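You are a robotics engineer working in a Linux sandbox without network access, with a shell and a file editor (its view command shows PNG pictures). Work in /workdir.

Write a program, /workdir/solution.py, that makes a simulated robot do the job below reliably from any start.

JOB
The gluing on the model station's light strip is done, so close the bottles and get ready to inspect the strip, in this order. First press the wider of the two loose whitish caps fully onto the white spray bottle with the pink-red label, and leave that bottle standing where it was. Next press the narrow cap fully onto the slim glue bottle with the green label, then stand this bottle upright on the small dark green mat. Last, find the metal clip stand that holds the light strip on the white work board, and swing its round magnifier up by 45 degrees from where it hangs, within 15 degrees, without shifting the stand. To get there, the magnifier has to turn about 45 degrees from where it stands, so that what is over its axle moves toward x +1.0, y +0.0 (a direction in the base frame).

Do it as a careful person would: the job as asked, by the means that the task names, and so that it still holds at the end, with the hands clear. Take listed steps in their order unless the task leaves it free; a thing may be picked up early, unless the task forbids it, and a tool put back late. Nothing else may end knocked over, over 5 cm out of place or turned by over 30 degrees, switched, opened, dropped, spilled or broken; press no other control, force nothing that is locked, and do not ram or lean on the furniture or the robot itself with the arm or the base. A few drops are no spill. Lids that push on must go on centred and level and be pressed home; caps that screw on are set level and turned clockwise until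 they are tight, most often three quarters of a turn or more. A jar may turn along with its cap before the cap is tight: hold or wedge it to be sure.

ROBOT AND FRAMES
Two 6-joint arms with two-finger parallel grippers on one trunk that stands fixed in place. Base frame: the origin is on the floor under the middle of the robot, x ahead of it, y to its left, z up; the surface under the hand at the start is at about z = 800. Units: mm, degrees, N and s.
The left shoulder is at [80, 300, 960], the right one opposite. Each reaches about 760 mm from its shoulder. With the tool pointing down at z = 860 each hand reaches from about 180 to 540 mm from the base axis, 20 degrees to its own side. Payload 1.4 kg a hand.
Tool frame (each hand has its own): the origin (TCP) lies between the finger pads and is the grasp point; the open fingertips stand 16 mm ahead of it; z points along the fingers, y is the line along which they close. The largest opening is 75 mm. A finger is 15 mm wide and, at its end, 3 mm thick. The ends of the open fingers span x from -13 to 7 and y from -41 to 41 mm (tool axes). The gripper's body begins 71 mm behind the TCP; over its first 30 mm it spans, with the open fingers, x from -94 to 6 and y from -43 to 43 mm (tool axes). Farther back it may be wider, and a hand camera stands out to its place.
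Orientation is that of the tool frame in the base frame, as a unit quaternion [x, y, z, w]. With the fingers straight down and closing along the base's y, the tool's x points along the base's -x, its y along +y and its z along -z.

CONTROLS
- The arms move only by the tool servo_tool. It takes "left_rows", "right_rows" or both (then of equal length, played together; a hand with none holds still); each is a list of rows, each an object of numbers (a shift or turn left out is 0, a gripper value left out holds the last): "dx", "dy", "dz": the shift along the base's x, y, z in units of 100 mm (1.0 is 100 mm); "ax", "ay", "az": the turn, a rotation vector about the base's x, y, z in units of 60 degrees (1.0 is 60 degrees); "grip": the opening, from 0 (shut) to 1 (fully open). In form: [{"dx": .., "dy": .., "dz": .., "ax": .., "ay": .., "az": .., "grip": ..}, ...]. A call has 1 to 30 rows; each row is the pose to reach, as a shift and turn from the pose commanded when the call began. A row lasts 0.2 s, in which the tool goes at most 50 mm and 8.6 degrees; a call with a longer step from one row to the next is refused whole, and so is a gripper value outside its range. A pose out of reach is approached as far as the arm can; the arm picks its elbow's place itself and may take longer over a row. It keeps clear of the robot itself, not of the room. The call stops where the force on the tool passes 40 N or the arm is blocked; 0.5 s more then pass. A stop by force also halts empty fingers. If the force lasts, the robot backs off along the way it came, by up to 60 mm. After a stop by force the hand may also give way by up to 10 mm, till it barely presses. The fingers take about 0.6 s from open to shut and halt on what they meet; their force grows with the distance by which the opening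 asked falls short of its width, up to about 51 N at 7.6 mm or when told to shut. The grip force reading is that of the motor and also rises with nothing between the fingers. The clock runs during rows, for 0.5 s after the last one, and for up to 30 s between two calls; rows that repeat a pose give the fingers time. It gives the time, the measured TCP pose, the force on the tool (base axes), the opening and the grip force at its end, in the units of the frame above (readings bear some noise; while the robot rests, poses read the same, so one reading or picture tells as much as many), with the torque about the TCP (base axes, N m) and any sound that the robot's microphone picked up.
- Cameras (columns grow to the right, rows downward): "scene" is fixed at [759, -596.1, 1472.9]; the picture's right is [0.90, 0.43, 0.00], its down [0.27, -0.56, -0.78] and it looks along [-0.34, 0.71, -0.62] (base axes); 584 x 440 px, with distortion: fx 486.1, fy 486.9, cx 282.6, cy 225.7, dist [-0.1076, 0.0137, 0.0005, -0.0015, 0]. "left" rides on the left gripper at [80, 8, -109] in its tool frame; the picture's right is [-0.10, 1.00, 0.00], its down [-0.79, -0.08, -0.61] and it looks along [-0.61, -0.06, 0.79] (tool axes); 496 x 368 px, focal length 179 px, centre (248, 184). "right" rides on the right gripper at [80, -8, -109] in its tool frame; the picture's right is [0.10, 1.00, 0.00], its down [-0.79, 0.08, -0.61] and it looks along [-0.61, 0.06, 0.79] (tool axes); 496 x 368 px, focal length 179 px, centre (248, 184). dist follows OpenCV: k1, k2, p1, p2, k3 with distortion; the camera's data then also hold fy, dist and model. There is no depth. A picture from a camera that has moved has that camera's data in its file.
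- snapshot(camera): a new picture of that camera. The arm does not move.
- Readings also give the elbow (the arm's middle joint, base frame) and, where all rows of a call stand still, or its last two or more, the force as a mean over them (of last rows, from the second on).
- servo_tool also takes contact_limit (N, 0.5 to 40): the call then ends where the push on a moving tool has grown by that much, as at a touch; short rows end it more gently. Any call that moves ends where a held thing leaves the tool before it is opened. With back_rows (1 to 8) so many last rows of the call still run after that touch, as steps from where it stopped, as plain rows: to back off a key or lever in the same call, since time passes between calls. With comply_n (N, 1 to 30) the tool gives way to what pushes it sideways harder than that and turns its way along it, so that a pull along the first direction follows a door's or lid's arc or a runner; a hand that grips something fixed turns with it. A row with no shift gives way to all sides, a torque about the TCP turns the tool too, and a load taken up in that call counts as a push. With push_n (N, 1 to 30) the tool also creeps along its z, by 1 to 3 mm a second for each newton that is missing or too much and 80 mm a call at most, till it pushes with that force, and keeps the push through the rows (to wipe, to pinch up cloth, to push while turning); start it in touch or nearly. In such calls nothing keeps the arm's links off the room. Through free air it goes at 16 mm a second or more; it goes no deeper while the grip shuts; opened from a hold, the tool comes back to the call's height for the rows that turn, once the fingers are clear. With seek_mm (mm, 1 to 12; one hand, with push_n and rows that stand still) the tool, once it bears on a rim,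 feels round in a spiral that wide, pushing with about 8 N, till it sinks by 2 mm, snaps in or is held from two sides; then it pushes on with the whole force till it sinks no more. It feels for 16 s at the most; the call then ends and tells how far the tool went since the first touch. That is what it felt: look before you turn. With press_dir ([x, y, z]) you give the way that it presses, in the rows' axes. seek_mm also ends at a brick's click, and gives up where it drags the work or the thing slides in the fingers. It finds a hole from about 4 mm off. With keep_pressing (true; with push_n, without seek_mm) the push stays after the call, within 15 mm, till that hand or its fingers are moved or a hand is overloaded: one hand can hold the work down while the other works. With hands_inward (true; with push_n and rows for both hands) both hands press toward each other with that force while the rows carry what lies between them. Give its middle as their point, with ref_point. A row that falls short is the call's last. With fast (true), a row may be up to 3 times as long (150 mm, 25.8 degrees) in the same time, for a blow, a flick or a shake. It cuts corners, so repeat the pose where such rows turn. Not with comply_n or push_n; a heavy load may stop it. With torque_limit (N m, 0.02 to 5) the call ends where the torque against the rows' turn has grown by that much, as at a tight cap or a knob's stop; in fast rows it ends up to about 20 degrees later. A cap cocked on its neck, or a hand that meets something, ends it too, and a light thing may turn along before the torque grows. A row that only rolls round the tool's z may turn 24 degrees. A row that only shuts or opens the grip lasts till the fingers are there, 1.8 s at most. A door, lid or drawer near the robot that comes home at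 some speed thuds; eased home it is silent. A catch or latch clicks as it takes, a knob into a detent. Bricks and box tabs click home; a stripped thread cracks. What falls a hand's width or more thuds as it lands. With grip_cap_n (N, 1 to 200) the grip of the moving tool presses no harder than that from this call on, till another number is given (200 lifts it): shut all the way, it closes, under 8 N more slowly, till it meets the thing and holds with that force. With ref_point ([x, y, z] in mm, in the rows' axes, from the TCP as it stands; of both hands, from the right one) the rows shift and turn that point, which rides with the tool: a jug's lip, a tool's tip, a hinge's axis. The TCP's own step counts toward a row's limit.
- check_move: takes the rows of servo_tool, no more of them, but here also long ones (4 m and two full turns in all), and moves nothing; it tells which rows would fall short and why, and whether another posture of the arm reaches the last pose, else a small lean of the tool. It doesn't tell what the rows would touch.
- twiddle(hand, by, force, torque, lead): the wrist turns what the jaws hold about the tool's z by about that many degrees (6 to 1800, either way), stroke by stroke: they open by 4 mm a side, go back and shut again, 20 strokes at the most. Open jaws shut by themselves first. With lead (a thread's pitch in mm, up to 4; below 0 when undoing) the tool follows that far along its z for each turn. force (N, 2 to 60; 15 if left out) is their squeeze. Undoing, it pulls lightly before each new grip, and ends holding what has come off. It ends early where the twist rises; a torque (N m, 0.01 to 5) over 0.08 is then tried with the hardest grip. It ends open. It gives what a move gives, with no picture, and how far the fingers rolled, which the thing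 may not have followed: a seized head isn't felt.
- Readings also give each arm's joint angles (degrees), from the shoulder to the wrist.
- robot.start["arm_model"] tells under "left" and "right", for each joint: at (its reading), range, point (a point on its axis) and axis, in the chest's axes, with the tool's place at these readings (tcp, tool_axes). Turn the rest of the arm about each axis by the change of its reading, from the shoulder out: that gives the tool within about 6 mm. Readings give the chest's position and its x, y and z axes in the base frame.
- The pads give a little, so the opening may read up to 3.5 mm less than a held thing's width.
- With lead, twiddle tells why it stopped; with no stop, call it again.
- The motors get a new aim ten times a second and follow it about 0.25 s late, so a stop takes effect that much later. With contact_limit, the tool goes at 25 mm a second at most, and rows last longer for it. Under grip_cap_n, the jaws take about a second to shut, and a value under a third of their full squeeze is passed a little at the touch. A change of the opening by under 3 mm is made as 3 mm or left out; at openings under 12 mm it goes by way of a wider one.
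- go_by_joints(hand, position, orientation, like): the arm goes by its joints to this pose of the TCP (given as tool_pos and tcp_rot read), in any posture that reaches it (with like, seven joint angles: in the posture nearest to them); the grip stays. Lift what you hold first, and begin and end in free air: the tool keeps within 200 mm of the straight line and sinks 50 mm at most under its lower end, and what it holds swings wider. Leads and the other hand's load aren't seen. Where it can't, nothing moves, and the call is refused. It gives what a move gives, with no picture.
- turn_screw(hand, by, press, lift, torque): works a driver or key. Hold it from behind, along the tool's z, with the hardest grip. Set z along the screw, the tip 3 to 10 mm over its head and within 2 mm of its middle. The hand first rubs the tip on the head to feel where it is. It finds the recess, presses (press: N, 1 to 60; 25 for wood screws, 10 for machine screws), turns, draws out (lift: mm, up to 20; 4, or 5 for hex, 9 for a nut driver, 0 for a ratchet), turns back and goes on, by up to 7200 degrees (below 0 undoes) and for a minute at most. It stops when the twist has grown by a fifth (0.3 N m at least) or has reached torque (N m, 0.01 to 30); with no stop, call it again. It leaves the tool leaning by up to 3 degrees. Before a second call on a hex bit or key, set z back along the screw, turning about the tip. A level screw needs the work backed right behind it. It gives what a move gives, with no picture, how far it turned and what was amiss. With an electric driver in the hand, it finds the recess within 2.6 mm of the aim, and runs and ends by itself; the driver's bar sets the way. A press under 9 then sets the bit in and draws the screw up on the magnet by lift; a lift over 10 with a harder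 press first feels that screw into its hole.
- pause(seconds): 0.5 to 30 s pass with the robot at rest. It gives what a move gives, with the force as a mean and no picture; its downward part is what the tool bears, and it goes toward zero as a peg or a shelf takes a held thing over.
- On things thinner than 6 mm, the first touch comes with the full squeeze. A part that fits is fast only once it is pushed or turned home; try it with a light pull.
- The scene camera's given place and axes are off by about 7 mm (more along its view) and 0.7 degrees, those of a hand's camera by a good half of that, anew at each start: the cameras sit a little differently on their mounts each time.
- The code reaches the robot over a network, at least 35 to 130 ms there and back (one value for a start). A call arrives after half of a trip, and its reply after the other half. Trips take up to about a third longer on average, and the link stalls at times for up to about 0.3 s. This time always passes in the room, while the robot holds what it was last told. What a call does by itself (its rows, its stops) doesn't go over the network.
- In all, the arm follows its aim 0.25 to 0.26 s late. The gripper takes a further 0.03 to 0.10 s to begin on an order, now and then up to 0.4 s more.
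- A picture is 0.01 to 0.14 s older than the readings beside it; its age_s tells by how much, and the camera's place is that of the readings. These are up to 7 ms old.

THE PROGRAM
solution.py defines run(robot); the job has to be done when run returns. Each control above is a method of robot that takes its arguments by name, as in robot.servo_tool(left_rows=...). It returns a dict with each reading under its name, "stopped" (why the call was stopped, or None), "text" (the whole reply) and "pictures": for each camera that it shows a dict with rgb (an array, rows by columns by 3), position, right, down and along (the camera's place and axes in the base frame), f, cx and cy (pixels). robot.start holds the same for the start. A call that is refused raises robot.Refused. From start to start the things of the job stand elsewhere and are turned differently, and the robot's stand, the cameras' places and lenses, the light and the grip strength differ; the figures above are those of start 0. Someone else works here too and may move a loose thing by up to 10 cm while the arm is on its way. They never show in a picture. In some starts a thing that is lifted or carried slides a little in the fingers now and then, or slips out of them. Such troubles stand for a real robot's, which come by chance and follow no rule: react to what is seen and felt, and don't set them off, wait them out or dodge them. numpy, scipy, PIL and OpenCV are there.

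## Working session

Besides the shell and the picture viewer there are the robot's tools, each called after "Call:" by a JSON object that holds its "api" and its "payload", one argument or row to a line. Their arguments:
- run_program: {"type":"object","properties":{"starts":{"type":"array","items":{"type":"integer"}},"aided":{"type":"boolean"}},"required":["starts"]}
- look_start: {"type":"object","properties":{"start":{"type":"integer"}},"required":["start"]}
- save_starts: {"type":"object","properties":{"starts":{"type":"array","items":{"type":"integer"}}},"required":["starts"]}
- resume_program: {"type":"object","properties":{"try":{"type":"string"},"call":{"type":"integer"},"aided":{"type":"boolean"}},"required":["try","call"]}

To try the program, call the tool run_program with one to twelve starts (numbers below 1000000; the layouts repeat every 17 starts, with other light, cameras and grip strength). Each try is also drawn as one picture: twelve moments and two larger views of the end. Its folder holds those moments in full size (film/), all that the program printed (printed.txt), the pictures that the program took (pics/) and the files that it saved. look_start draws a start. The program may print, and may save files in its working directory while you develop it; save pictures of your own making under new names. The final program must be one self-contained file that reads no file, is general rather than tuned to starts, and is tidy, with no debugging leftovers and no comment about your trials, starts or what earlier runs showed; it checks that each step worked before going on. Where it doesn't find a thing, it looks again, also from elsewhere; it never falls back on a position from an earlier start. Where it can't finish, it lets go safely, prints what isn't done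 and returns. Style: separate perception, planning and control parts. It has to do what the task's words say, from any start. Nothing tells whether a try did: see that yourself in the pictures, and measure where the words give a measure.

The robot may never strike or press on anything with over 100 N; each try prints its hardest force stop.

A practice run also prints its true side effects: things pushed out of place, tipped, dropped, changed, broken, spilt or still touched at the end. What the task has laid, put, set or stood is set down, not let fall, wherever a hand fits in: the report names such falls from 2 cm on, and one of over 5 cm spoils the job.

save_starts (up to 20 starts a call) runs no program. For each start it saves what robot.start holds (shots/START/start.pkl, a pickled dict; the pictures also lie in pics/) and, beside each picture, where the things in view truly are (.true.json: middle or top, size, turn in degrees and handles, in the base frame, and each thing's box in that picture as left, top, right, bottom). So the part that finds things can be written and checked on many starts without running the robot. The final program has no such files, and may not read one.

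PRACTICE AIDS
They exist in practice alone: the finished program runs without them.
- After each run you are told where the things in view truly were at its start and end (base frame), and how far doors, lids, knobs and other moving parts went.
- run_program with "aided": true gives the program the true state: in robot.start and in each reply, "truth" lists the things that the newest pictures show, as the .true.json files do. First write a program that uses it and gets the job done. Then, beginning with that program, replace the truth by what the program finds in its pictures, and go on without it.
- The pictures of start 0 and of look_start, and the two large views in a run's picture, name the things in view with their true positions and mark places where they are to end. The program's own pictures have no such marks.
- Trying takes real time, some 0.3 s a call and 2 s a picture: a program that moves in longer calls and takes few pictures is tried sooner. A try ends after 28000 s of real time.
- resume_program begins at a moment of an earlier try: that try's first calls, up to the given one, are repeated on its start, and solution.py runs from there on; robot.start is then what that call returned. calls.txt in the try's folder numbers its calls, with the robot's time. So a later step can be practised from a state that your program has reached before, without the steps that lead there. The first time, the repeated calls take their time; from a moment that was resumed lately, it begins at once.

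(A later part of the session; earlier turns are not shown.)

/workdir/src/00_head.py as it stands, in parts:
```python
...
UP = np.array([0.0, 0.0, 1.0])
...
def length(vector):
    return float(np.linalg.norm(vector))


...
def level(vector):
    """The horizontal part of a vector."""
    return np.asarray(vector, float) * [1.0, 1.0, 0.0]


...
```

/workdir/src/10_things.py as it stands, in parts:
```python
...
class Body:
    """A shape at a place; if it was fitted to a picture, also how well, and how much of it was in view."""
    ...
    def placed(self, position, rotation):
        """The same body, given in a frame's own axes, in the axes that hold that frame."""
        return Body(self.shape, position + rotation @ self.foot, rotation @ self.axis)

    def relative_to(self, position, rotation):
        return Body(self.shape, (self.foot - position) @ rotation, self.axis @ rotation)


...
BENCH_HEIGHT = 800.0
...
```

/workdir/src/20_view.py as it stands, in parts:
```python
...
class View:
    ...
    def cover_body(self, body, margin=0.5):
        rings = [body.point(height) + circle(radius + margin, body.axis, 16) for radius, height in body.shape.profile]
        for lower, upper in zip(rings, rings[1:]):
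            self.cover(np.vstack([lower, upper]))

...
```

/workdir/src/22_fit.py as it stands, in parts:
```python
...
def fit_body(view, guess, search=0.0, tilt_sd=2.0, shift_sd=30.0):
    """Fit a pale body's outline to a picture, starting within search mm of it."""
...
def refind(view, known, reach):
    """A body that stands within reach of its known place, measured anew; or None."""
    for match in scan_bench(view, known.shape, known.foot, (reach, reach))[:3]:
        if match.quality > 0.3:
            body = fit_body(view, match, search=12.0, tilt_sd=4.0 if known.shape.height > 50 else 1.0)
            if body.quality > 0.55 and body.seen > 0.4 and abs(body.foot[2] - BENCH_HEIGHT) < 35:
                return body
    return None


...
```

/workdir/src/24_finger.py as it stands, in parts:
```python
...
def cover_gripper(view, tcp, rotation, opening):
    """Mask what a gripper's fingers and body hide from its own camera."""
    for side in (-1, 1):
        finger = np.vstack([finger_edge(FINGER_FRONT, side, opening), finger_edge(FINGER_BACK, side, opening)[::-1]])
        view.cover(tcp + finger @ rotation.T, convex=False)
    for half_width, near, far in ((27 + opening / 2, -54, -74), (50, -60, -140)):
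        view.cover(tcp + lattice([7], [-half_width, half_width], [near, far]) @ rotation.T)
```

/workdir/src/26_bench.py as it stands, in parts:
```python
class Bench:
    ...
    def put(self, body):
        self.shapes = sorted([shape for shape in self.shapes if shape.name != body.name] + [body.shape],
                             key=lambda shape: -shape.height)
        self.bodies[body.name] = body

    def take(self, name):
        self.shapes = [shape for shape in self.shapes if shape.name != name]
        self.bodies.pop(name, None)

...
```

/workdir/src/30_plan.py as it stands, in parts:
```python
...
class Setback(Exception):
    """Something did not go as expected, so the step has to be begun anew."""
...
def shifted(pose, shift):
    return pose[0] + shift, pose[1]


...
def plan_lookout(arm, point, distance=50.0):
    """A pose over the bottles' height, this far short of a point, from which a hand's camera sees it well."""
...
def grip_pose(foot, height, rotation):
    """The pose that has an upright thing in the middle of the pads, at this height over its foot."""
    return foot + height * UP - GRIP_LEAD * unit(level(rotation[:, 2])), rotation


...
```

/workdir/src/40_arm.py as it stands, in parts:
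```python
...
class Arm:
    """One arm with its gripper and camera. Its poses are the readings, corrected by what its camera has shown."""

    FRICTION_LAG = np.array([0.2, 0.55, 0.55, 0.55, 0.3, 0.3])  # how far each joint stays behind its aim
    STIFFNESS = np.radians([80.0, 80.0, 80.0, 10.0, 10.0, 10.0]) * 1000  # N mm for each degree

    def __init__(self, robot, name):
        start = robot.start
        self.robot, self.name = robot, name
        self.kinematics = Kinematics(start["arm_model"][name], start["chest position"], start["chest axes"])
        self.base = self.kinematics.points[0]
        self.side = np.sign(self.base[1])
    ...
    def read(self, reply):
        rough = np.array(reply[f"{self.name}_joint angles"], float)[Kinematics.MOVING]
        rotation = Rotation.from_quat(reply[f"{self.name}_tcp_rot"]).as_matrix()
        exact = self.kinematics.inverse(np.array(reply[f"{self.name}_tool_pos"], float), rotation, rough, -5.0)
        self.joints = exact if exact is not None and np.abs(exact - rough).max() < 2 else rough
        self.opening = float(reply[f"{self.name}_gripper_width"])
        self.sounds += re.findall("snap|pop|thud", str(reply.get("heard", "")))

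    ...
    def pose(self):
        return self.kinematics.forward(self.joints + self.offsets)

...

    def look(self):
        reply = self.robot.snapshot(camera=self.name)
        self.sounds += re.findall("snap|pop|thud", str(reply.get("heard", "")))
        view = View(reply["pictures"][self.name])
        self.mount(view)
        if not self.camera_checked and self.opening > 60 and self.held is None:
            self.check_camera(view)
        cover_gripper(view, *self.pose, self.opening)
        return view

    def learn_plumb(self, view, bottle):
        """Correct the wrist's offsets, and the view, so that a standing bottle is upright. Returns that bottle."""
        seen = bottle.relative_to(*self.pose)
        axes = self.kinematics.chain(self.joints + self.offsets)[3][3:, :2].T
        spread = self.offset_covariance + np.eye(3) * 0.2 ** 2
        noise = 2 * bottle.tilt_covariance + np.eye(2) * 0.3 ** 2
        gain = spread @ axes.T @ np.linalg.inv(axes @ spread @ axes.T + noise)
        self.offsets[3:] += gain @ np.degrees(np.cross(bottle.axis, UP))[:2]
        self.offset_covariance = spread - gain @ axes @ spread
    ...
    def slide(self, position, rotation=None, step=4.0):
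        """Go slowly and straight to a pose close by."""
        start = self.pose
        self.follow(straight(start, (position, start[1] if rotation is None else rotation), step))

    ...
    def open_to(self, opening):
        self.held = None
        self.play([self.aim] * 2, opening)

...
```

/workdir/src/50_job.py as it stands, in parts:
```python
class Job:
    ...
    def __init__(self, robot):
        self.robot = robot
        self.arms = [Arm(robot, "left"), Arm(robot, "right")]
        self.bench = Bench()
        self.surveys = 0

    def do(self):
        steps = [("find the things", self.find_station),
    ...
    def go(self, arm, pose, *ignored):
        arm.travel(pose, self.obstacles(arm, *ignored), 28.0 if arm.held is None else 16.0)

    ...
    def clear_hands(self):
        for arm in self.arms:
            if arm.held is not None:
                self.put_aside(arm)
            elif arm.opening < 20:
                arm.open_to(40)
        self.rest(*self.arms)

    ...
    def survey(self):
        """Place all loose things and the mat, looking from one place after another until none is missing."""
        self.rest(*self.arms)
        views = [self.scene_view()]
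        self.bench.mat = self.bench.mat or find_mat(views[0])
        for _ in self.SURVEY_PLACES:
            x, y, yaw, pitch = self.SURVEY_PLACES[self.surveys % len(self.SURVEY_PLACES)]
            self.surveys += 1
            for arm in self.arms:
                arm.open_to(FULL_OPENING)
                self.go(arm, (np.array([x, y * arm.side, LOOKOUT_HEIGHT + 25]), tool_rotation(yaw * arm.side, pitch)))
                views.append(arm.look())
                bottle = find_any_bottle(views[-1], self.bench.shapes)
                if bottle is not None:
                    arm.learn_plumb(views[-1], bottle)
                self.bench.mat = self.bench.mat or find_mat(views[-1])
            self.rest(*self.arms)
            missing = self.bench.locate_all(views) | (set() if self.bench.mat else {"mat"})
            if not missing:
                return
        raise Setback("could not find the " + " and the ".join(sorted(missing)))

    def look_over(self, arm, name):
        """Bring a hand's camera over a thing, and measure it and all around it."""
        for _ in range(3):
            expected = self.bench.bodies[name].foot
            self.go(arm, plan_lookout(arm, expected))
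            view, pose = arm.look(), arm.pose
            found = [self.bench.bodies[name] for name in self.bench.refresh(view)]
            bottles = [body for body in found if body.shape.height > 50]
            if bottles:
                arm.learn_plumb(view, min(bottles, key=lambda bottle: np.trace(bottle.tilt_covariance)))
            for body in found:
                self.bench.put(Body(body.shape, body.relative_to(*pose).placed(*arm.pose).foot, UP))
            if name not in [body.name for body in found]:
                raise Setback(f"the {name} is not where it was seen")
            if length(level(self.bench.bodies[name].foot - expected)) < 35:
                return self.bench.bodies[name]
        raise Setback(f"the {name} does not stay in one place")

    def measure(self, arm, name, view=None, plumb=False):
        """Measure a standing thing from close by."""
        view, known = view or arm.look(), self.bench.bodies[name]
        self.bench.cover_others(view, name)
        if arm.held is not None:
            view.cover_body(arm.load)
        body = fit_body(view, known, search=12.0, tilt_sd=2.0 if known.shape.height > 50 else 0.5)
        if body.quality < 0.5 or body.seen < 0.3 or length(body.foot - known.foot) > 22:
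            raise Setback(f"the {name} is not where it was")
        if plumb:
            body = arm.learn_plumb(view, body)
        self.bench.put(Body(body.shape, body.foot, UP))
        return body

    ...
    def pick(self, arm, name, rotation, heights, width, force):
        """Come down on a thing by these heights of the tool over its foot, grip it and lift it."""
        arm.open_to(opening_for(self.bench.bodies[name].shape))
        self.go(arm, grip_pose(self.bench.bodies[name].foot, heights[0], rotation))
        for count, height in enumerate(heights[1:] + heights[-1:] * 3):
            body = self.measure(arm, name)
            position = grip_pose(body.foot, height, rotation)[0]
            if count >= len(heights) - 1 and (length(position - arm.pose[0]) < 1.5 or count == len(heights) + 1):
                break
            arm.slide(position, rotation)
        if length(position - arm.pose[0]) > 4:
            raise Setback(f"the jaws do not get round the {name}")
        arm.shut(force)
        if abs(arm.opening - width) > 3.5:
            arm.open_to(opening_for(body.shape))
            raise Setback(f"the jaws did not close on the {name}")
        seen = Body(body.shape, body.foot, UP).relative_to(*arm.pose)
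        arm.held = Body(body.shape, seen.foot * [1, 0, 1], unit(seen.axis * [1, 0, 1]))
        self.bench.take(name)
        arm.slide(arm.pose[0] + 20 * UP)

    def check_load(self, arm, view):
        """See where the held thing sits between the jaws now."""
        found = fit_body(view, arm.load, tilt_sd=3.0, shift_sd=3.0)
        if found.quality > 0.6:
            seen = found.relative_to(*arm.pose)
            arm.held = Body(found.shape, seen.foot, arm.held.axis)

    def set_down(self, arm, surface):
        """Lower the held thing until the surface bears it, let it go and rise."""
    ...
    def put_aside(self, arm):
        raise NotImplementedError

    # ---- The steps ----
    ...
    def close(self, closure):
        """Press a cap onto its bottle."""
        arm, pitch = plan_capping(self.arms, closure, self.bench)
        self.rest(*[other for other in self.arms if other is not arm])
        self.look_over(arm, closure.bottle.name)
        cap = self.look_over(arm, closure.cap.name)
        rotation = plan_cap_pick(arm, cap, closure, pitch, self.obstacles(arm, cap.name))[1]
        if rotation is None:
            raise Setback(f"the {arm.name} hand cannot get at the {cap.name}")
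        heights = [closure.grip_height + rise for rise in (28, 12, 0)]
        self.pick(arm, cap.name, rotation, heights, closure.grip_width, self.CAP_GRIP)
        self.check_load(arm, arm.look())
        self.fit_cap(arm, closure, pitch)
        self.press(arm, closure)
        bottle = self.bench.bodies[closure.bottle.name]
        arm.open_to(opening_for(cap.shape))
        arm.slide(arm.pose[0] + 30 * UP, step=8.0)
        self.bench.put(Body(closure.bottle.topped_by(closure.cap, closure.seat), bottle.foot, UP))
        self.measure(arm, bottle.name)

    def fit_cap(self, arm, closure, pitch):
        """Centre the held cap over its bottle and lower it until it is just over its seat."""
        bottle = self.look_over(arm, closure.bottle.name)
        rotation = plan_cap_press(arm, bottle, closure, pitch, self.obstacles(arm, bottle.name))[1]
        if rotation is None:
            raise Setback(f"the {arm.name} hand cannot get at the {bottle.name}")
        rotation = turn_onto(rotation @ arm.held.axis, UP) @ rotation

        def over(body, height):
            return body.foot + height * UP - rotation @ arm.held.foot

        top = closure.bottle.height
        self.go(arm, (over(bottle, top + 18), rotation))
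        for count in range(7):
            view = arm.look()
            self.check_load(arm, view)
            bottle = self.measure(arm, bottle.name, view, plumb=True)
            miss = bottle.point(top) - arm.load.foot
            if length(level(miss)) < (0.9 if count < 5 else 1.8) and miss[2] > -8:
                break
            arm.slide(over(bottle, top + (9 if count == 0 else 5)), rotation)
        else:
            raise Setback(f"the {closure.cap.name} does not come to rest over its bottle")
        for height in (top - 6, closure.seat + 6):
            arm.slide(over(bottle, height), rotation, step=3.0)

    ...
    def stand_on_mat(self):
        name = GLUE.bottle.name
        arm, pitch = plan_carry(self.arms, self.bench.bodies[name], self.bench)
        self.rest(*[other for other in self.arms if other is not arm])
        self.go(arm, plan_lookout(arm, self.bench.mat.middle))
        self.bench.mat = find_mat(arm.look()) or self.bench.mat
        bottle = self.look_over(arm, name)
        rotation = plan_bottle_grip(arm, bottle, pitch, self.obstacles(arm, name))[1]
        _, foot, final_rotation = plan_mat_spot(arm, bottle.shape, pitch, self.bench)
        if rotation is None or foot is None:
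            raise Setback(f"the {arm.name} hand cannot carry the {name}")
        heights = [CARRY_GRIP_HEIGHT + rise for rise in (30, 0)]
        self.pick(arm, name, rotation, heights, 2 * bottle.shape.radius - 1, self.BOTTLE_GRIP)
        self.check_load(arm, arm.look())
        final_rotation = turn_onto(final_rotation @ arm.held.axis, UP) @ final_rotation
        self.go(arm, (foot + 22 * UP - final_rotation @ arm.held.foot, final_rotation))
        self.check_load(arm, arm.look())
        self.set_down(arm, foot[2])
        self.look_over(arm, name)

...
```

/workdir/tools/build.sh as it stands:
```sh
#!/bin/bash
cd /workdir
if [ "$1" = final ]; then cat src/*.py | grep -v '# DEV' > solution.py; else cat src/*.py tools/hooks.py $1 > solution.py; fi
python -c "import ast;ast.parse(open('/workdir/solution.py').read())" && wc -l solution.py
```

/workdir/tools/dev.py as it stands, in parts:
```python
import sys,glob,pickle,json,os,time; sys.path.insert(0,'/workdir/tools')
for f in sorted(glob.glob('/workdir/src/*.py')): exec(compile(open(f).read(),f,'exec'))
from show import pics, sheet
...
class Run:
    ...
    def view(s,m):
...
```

View /workdir/view/a.png

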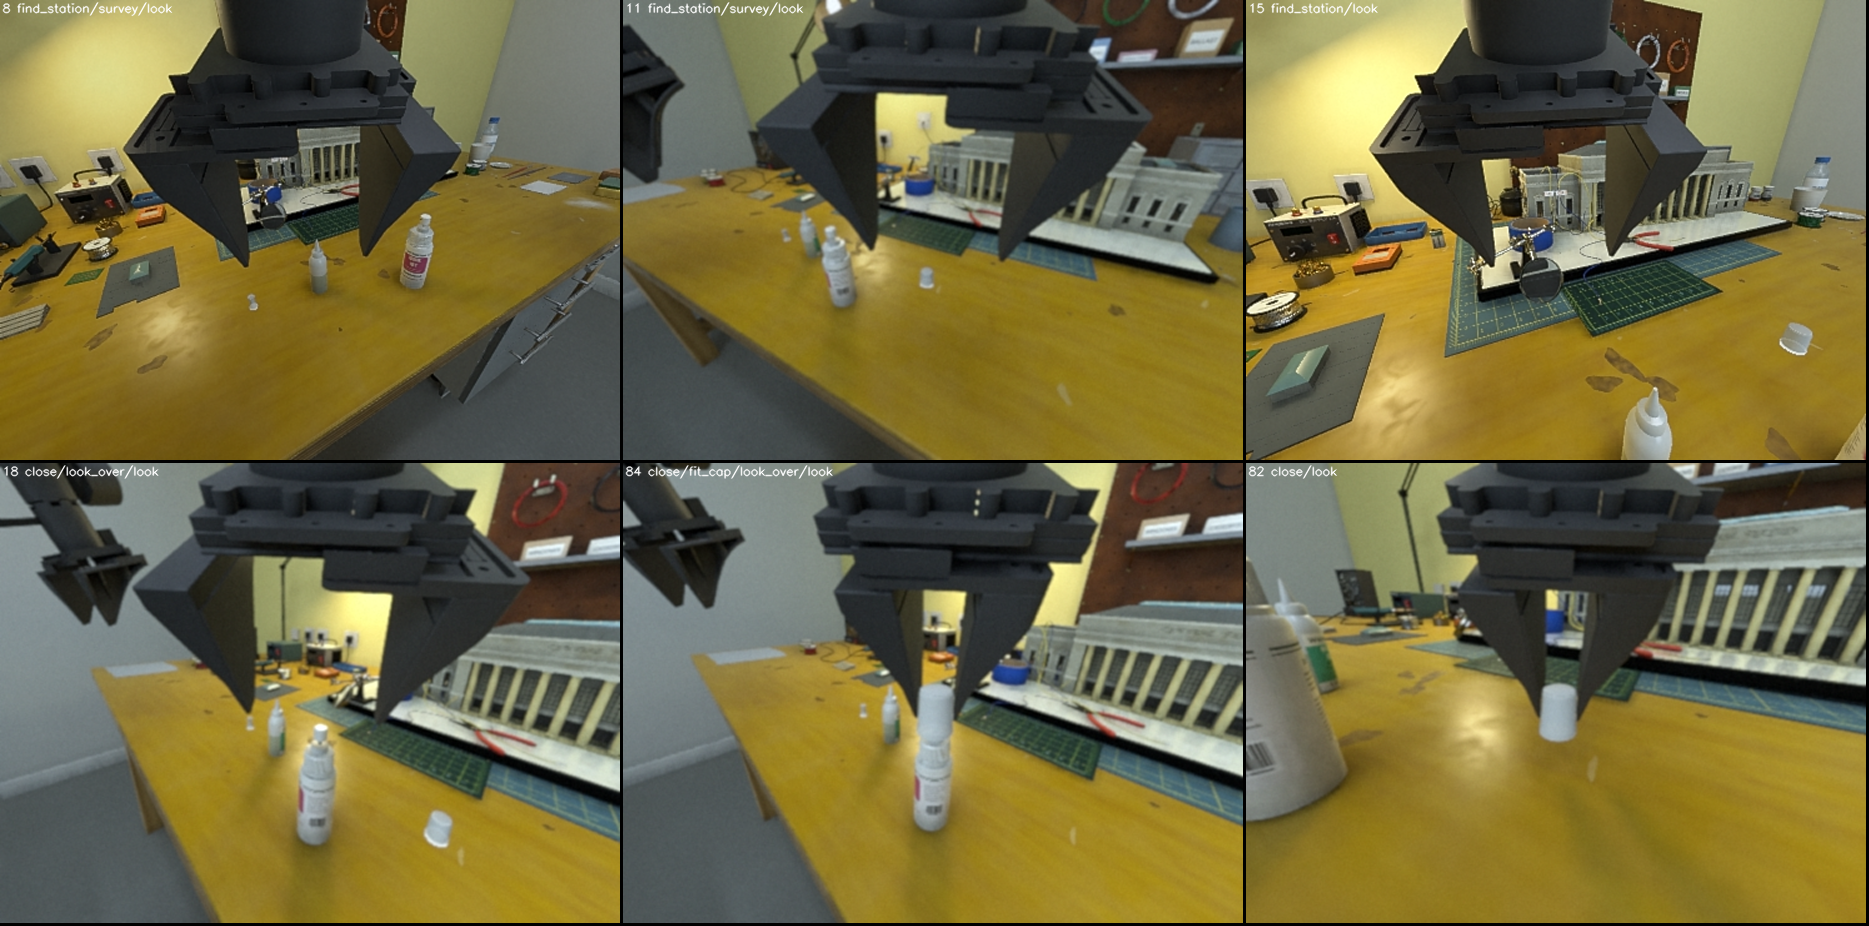

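```bash
cd /workdir && python - <<'E'
def sub(p,*pairs):
    p='/workdir/src/'+p; s=open(p).read()
    for a,b in zip(pairs[::2],pairs[1::2]):
        assert s.count(a)==1,(p,a,s.count(a)); s=s.replace(a,b)
    open(p,'w').write(s)
open('/workdir/tools/sub.py','w').write('''def sub(p,*pairs):
    p='/workdir/'+(p if '/' in p else 'src/'+p); s=open(p).read()
    for a,b in zip(pairs[::2],pairs[1::2]):
        assert s.count(a)==1,(p,a,s.count(a)); s=s.replace(a,b)
    open(p,'w').write(s)
''')
sub('40_arm.py','[0.2, 0.55, 0.55, 0.55, 0.3, 0.3]','[0.2, 0.55, 0.45, 0.38, 0.25, 0.2]',
'''    def look(self):
''','''    def look(self):
        """A new view from this hand's camera; if it holds something, also a check of where that sits in the jaws."""
''',
'''        cover_gripper(view, *self.pose, self.opening)
        return view
''','''        cover_gripper(view, *self.pose, self.opening)
        if self.held is not None:
            self.check_load(view)
            view.cover_body(self.load)
        return view

    def check_load(self, view):
        found = fit_body(view, self.load, tilt_sd=3.0, shift_sd=3.0)
        if found.quality > 0.6:
            self.held = Body(found.shape, found.relative_to(*self.pose).foot, self.held.axis)
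''')
sub('22_fit.py','body.quality > 0.55 and body.seen > 0.4','body.quality > 0.45 and body.seen > 0.4')
sub('50_job.py','''    def check_load(self, arm, view):
        """See where the held thing sits between the jaws now."""
        found = fit_body(view, arm.load, tilt_sd=3.0, shift_sd=3.0)
        if found.quality > 0.6:
            seen = found.relative_to(*arm.pose)
            arm.held = Body(found.shape, seen.foot, arm.held.axis)

''','',
'''        if arm.held is not None:
            view.cover_body(arm.load)
        body = fit_body''','''        body = fit_body''',
'''def measure(self, arm, name, view=None, plumb=False):''','''def measure(self, arm, name, plumb=False):''',
'view, known = view or arm.look(), self','view, known = arm.look(), self',
'body.quality < 0.5 or body.seen < 0.3','body.quality < 0.4 or body.seen < 0.3',
'self.go(arm, plan_lookout(arm, expected))','self.go(arm, plan_lookout(arm, expected, 50.0 if arm.held is None else 10.0))',
'''        for count, height in enumerate(heights[1:] + heights[-1:] * 3):
            body = self.measure(arm, name)
            position = grip_pose(body.foot, height, rotation)[0]
            if count >= len(heights) - 1 and (length(position - arm.pose[0]) < 1.5 or count == len(heights) + 1):
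                break
            arm.slide(position, rotation)
        if length(position - arm.pose[0]) > 4:
            raise Setback(f"the jaws do not get round the {name}")
''','''        for height in heights[1:]:
            arm.slide(*grip_pose(self.measure(arm, name).foot, height, rotation))
        for tolerance in (1.5, 1.5, 2.0, 2.0, 3.0, 3.0):
            body = self.measure(arm, name)
            position = grip_pose(body.foot, heights[-1], rotation)[0]
            if length((position - arm.pose[0]) * [1, 1, 0.7]) < tolerance:
                break
            arm.slide(position, rotation, step=1.0)
        else:
            raise Setback(f"the jaws do not get round the {name}")
''',
'''        self.bench.take(name)
        arm.slide(arm.pose[0] + 20 * UP)
''','''        self.bench.take(name)
        self.taken_at = arm.pose
        arm.slide(arm.pose[0] + 20 * UP)
        arm.look()
''',
'''        raise NotImplementedError
''','''        """Put the held thing back where it was taken."""
        if arm.opening < 3:
            self.bench.put(Body(arm.held.shape, level(arm.pose[0]) + BENCH_HEIGHT * UP, UP))
            arm.open_to(40)
            return
        self.go(arm, shifted(self.taken_at, 20 * UP))
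        self.set_down(arm, arm.held.placed(*self.taken_at).foot[2])
''',
'''        self.check_load(arm, arm.look())
        self.fit_cap''','''        self.fit_cap''',
'''            view = arm.look()
            self.check_load(arm, view)
            bottle = self.measure(arm, bottle.name, view, plumb=True)
''','''            bottle = self.measure(arm, bottle.name, plumb=True)
''',
'(0.9 if count < 5 else 1.8)','(1.2 if count < 4 else 2.0)',
'''(9 if count == 0 else 5)), rotation)''','''(9 if count == 0 else 5)), rotation, step=2.0)''',
'''        self.check_load(arm, arm.look())
        final_rotation''','''        final_rotation''',
'self.check_load(arm, arm.look())\n        self.set_down','arm.look()\n        self.set_down',
'        self.surveys = 0\n','        self.surveys = 0\n        self.taken_at = None  # the pose in which the last thing was gripped\n',
)
E
tools/build.sh
```

```text
1497 solution.py
```

Call:
{"api": "run_program", "payload": {
  "starts": [0],
  "aided": true
}}

```text
start 0: the program ran to its end; ended at 566 s after 195 calls; force stops 0; side effects: activator tipped; activator/cap tipped; activator was pushed out of place; picture: runs/015_start0/film.png
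truly, at the start (base frame, mm): glue activator bottle middle [414.0, -14.0, 852.0], turned -167.0 degrees; instant glue bottle middle [475.0, 125.0, 847.0], turned 54.0 degrees; small craft mat middle [654.0, -22.0, 803.0], turned -90.0 degrees; magnifier middle [669.0, 135.0, 856.0], turned to -0.2 degrees (shut -5.0, open 95.0); glue cap middle [490.0, 230.0, 811.0], turned -90.0 degrees; spray cap middle [500.0, -110.0, 814.0], turned -90.0 degrees; activator spray button middle [414.0, -14.0, 915.0], slid to -0.0 (shut 0.0, open 5.0); notched model roof middle [670.0, 400.0, 810.0], turned -84.0 degrees; spare-clamp wing nut middle [739.0, 219.0, 863.0], turned to -0.0 degrees (shut -180.0, open 90.0); model entrance steps middle [630.0, 560.0, 806.0], turned -86.0 degrees; magnifier wing nut middle [725.0, 131.0, 886.0], turned to 0.0 degrees (shut -180.0, open 90.0); model wall panel middle [510.0, -650.0, 801.0], turned -90.0 degrees; stand cross bar middle [750.0, 147.0, 876.0], turned to -0.0 degrees (shut -60.0, open 60.0); helping-hands stand middle [750.0, 136.0, 851.0], turned -91.0 degrees; green circuit board middle [725.0, 502.0, 801.0], turned -98.0 degrees; pliers handle middle [744.0, -114.0, 828.0], turned to 34.0 degrees (shut 0.0, open 50.0)
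truly, at the end (base frame, mm): glue activator bottle middle [470.0, -121.0, 818.0], turned -71.0 degrees; instant glue bottle middle [475.0, 125.0, 847.0], turned 54.0 degrees; small craft mat middle [654.0, -22.0, 803.0], turned -90.0 degrees; magnifier middle [669.0, 135.0, 856.0], turned to -0.2 degrees (shut -5.0, open 95.0); glue cap middle [490.0, 230.0, 811.0], turned -90.0 degrees; model wall panel middle [510.0, -650.0, 801.0], turned -90.0 degrees; sponge middle [390.0, -730.0, 816.0]; spray cap middle [557.0, -144.0, 810.0], turned -158.0 degrees; notched model roof middle [670.0, 400.0, 810.0], turned -84.0 degrees; model entrance steps middle [630.0, 560.0, 806.0], turned -86.0 degrees; activator spray button middle [529.0, -100.0, 818.0], slid to -0.0 (shut 0.0, open 5.0)
truly, parts that move: magnifier turns from -5 (shut) to 95 (open) degrees: -0.2 at the start, -0.2 to -0.2 on the way, -0.2 at the end; activator spray button slides from 0 (shut) to 5 (open) mm: -0 at the start, -0 to 3.1 on the way, -0 at the end; spare-clamp wing nut turns from -180 (shut) to 90 (open) degrees: -0 at the start, -0 to -0 on the way, -0 at the end; magnifier wing nut turns from -180 (shut) to 90 (open) degrees: 0 at the start, 0 to 0 on the way, 0 at the end; stand cross bar turns from -60 (shut) to 60 (open) degrees: -0 at the start, -0 to -0 on the way, -0 at the end; pliers handle turns from 0 (shut) to 50 (open) degrees: 34 at the start, 34 to 34 on the way, 34 at the end; clip wing nut turns from -180 (shut) to 90 (open) degrees: 0 at the start, 0 to 0 on the way, 0 at the end; clip arm turns from -60 (shut) to 60 (open) degrees: -0 at the start, -0 to -0 on the way, -0 at the end
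51 While trying to cap the spray bottle: the wide cap did not snap on.
96 While trying to cap the spray bottle: could not find the spray bottle.
129 While trying to cap the spray bottle: could not find the spray bottle.
162 While trying to cap the spray bottle: could not find the spray bottle.
195 While trying to cap the spray bottle: could not find the spray bottle.
195 Not done: cap the spray bottle; cap the glue bottle; stand the glue bottle on the mat; swing the magnifier up
```

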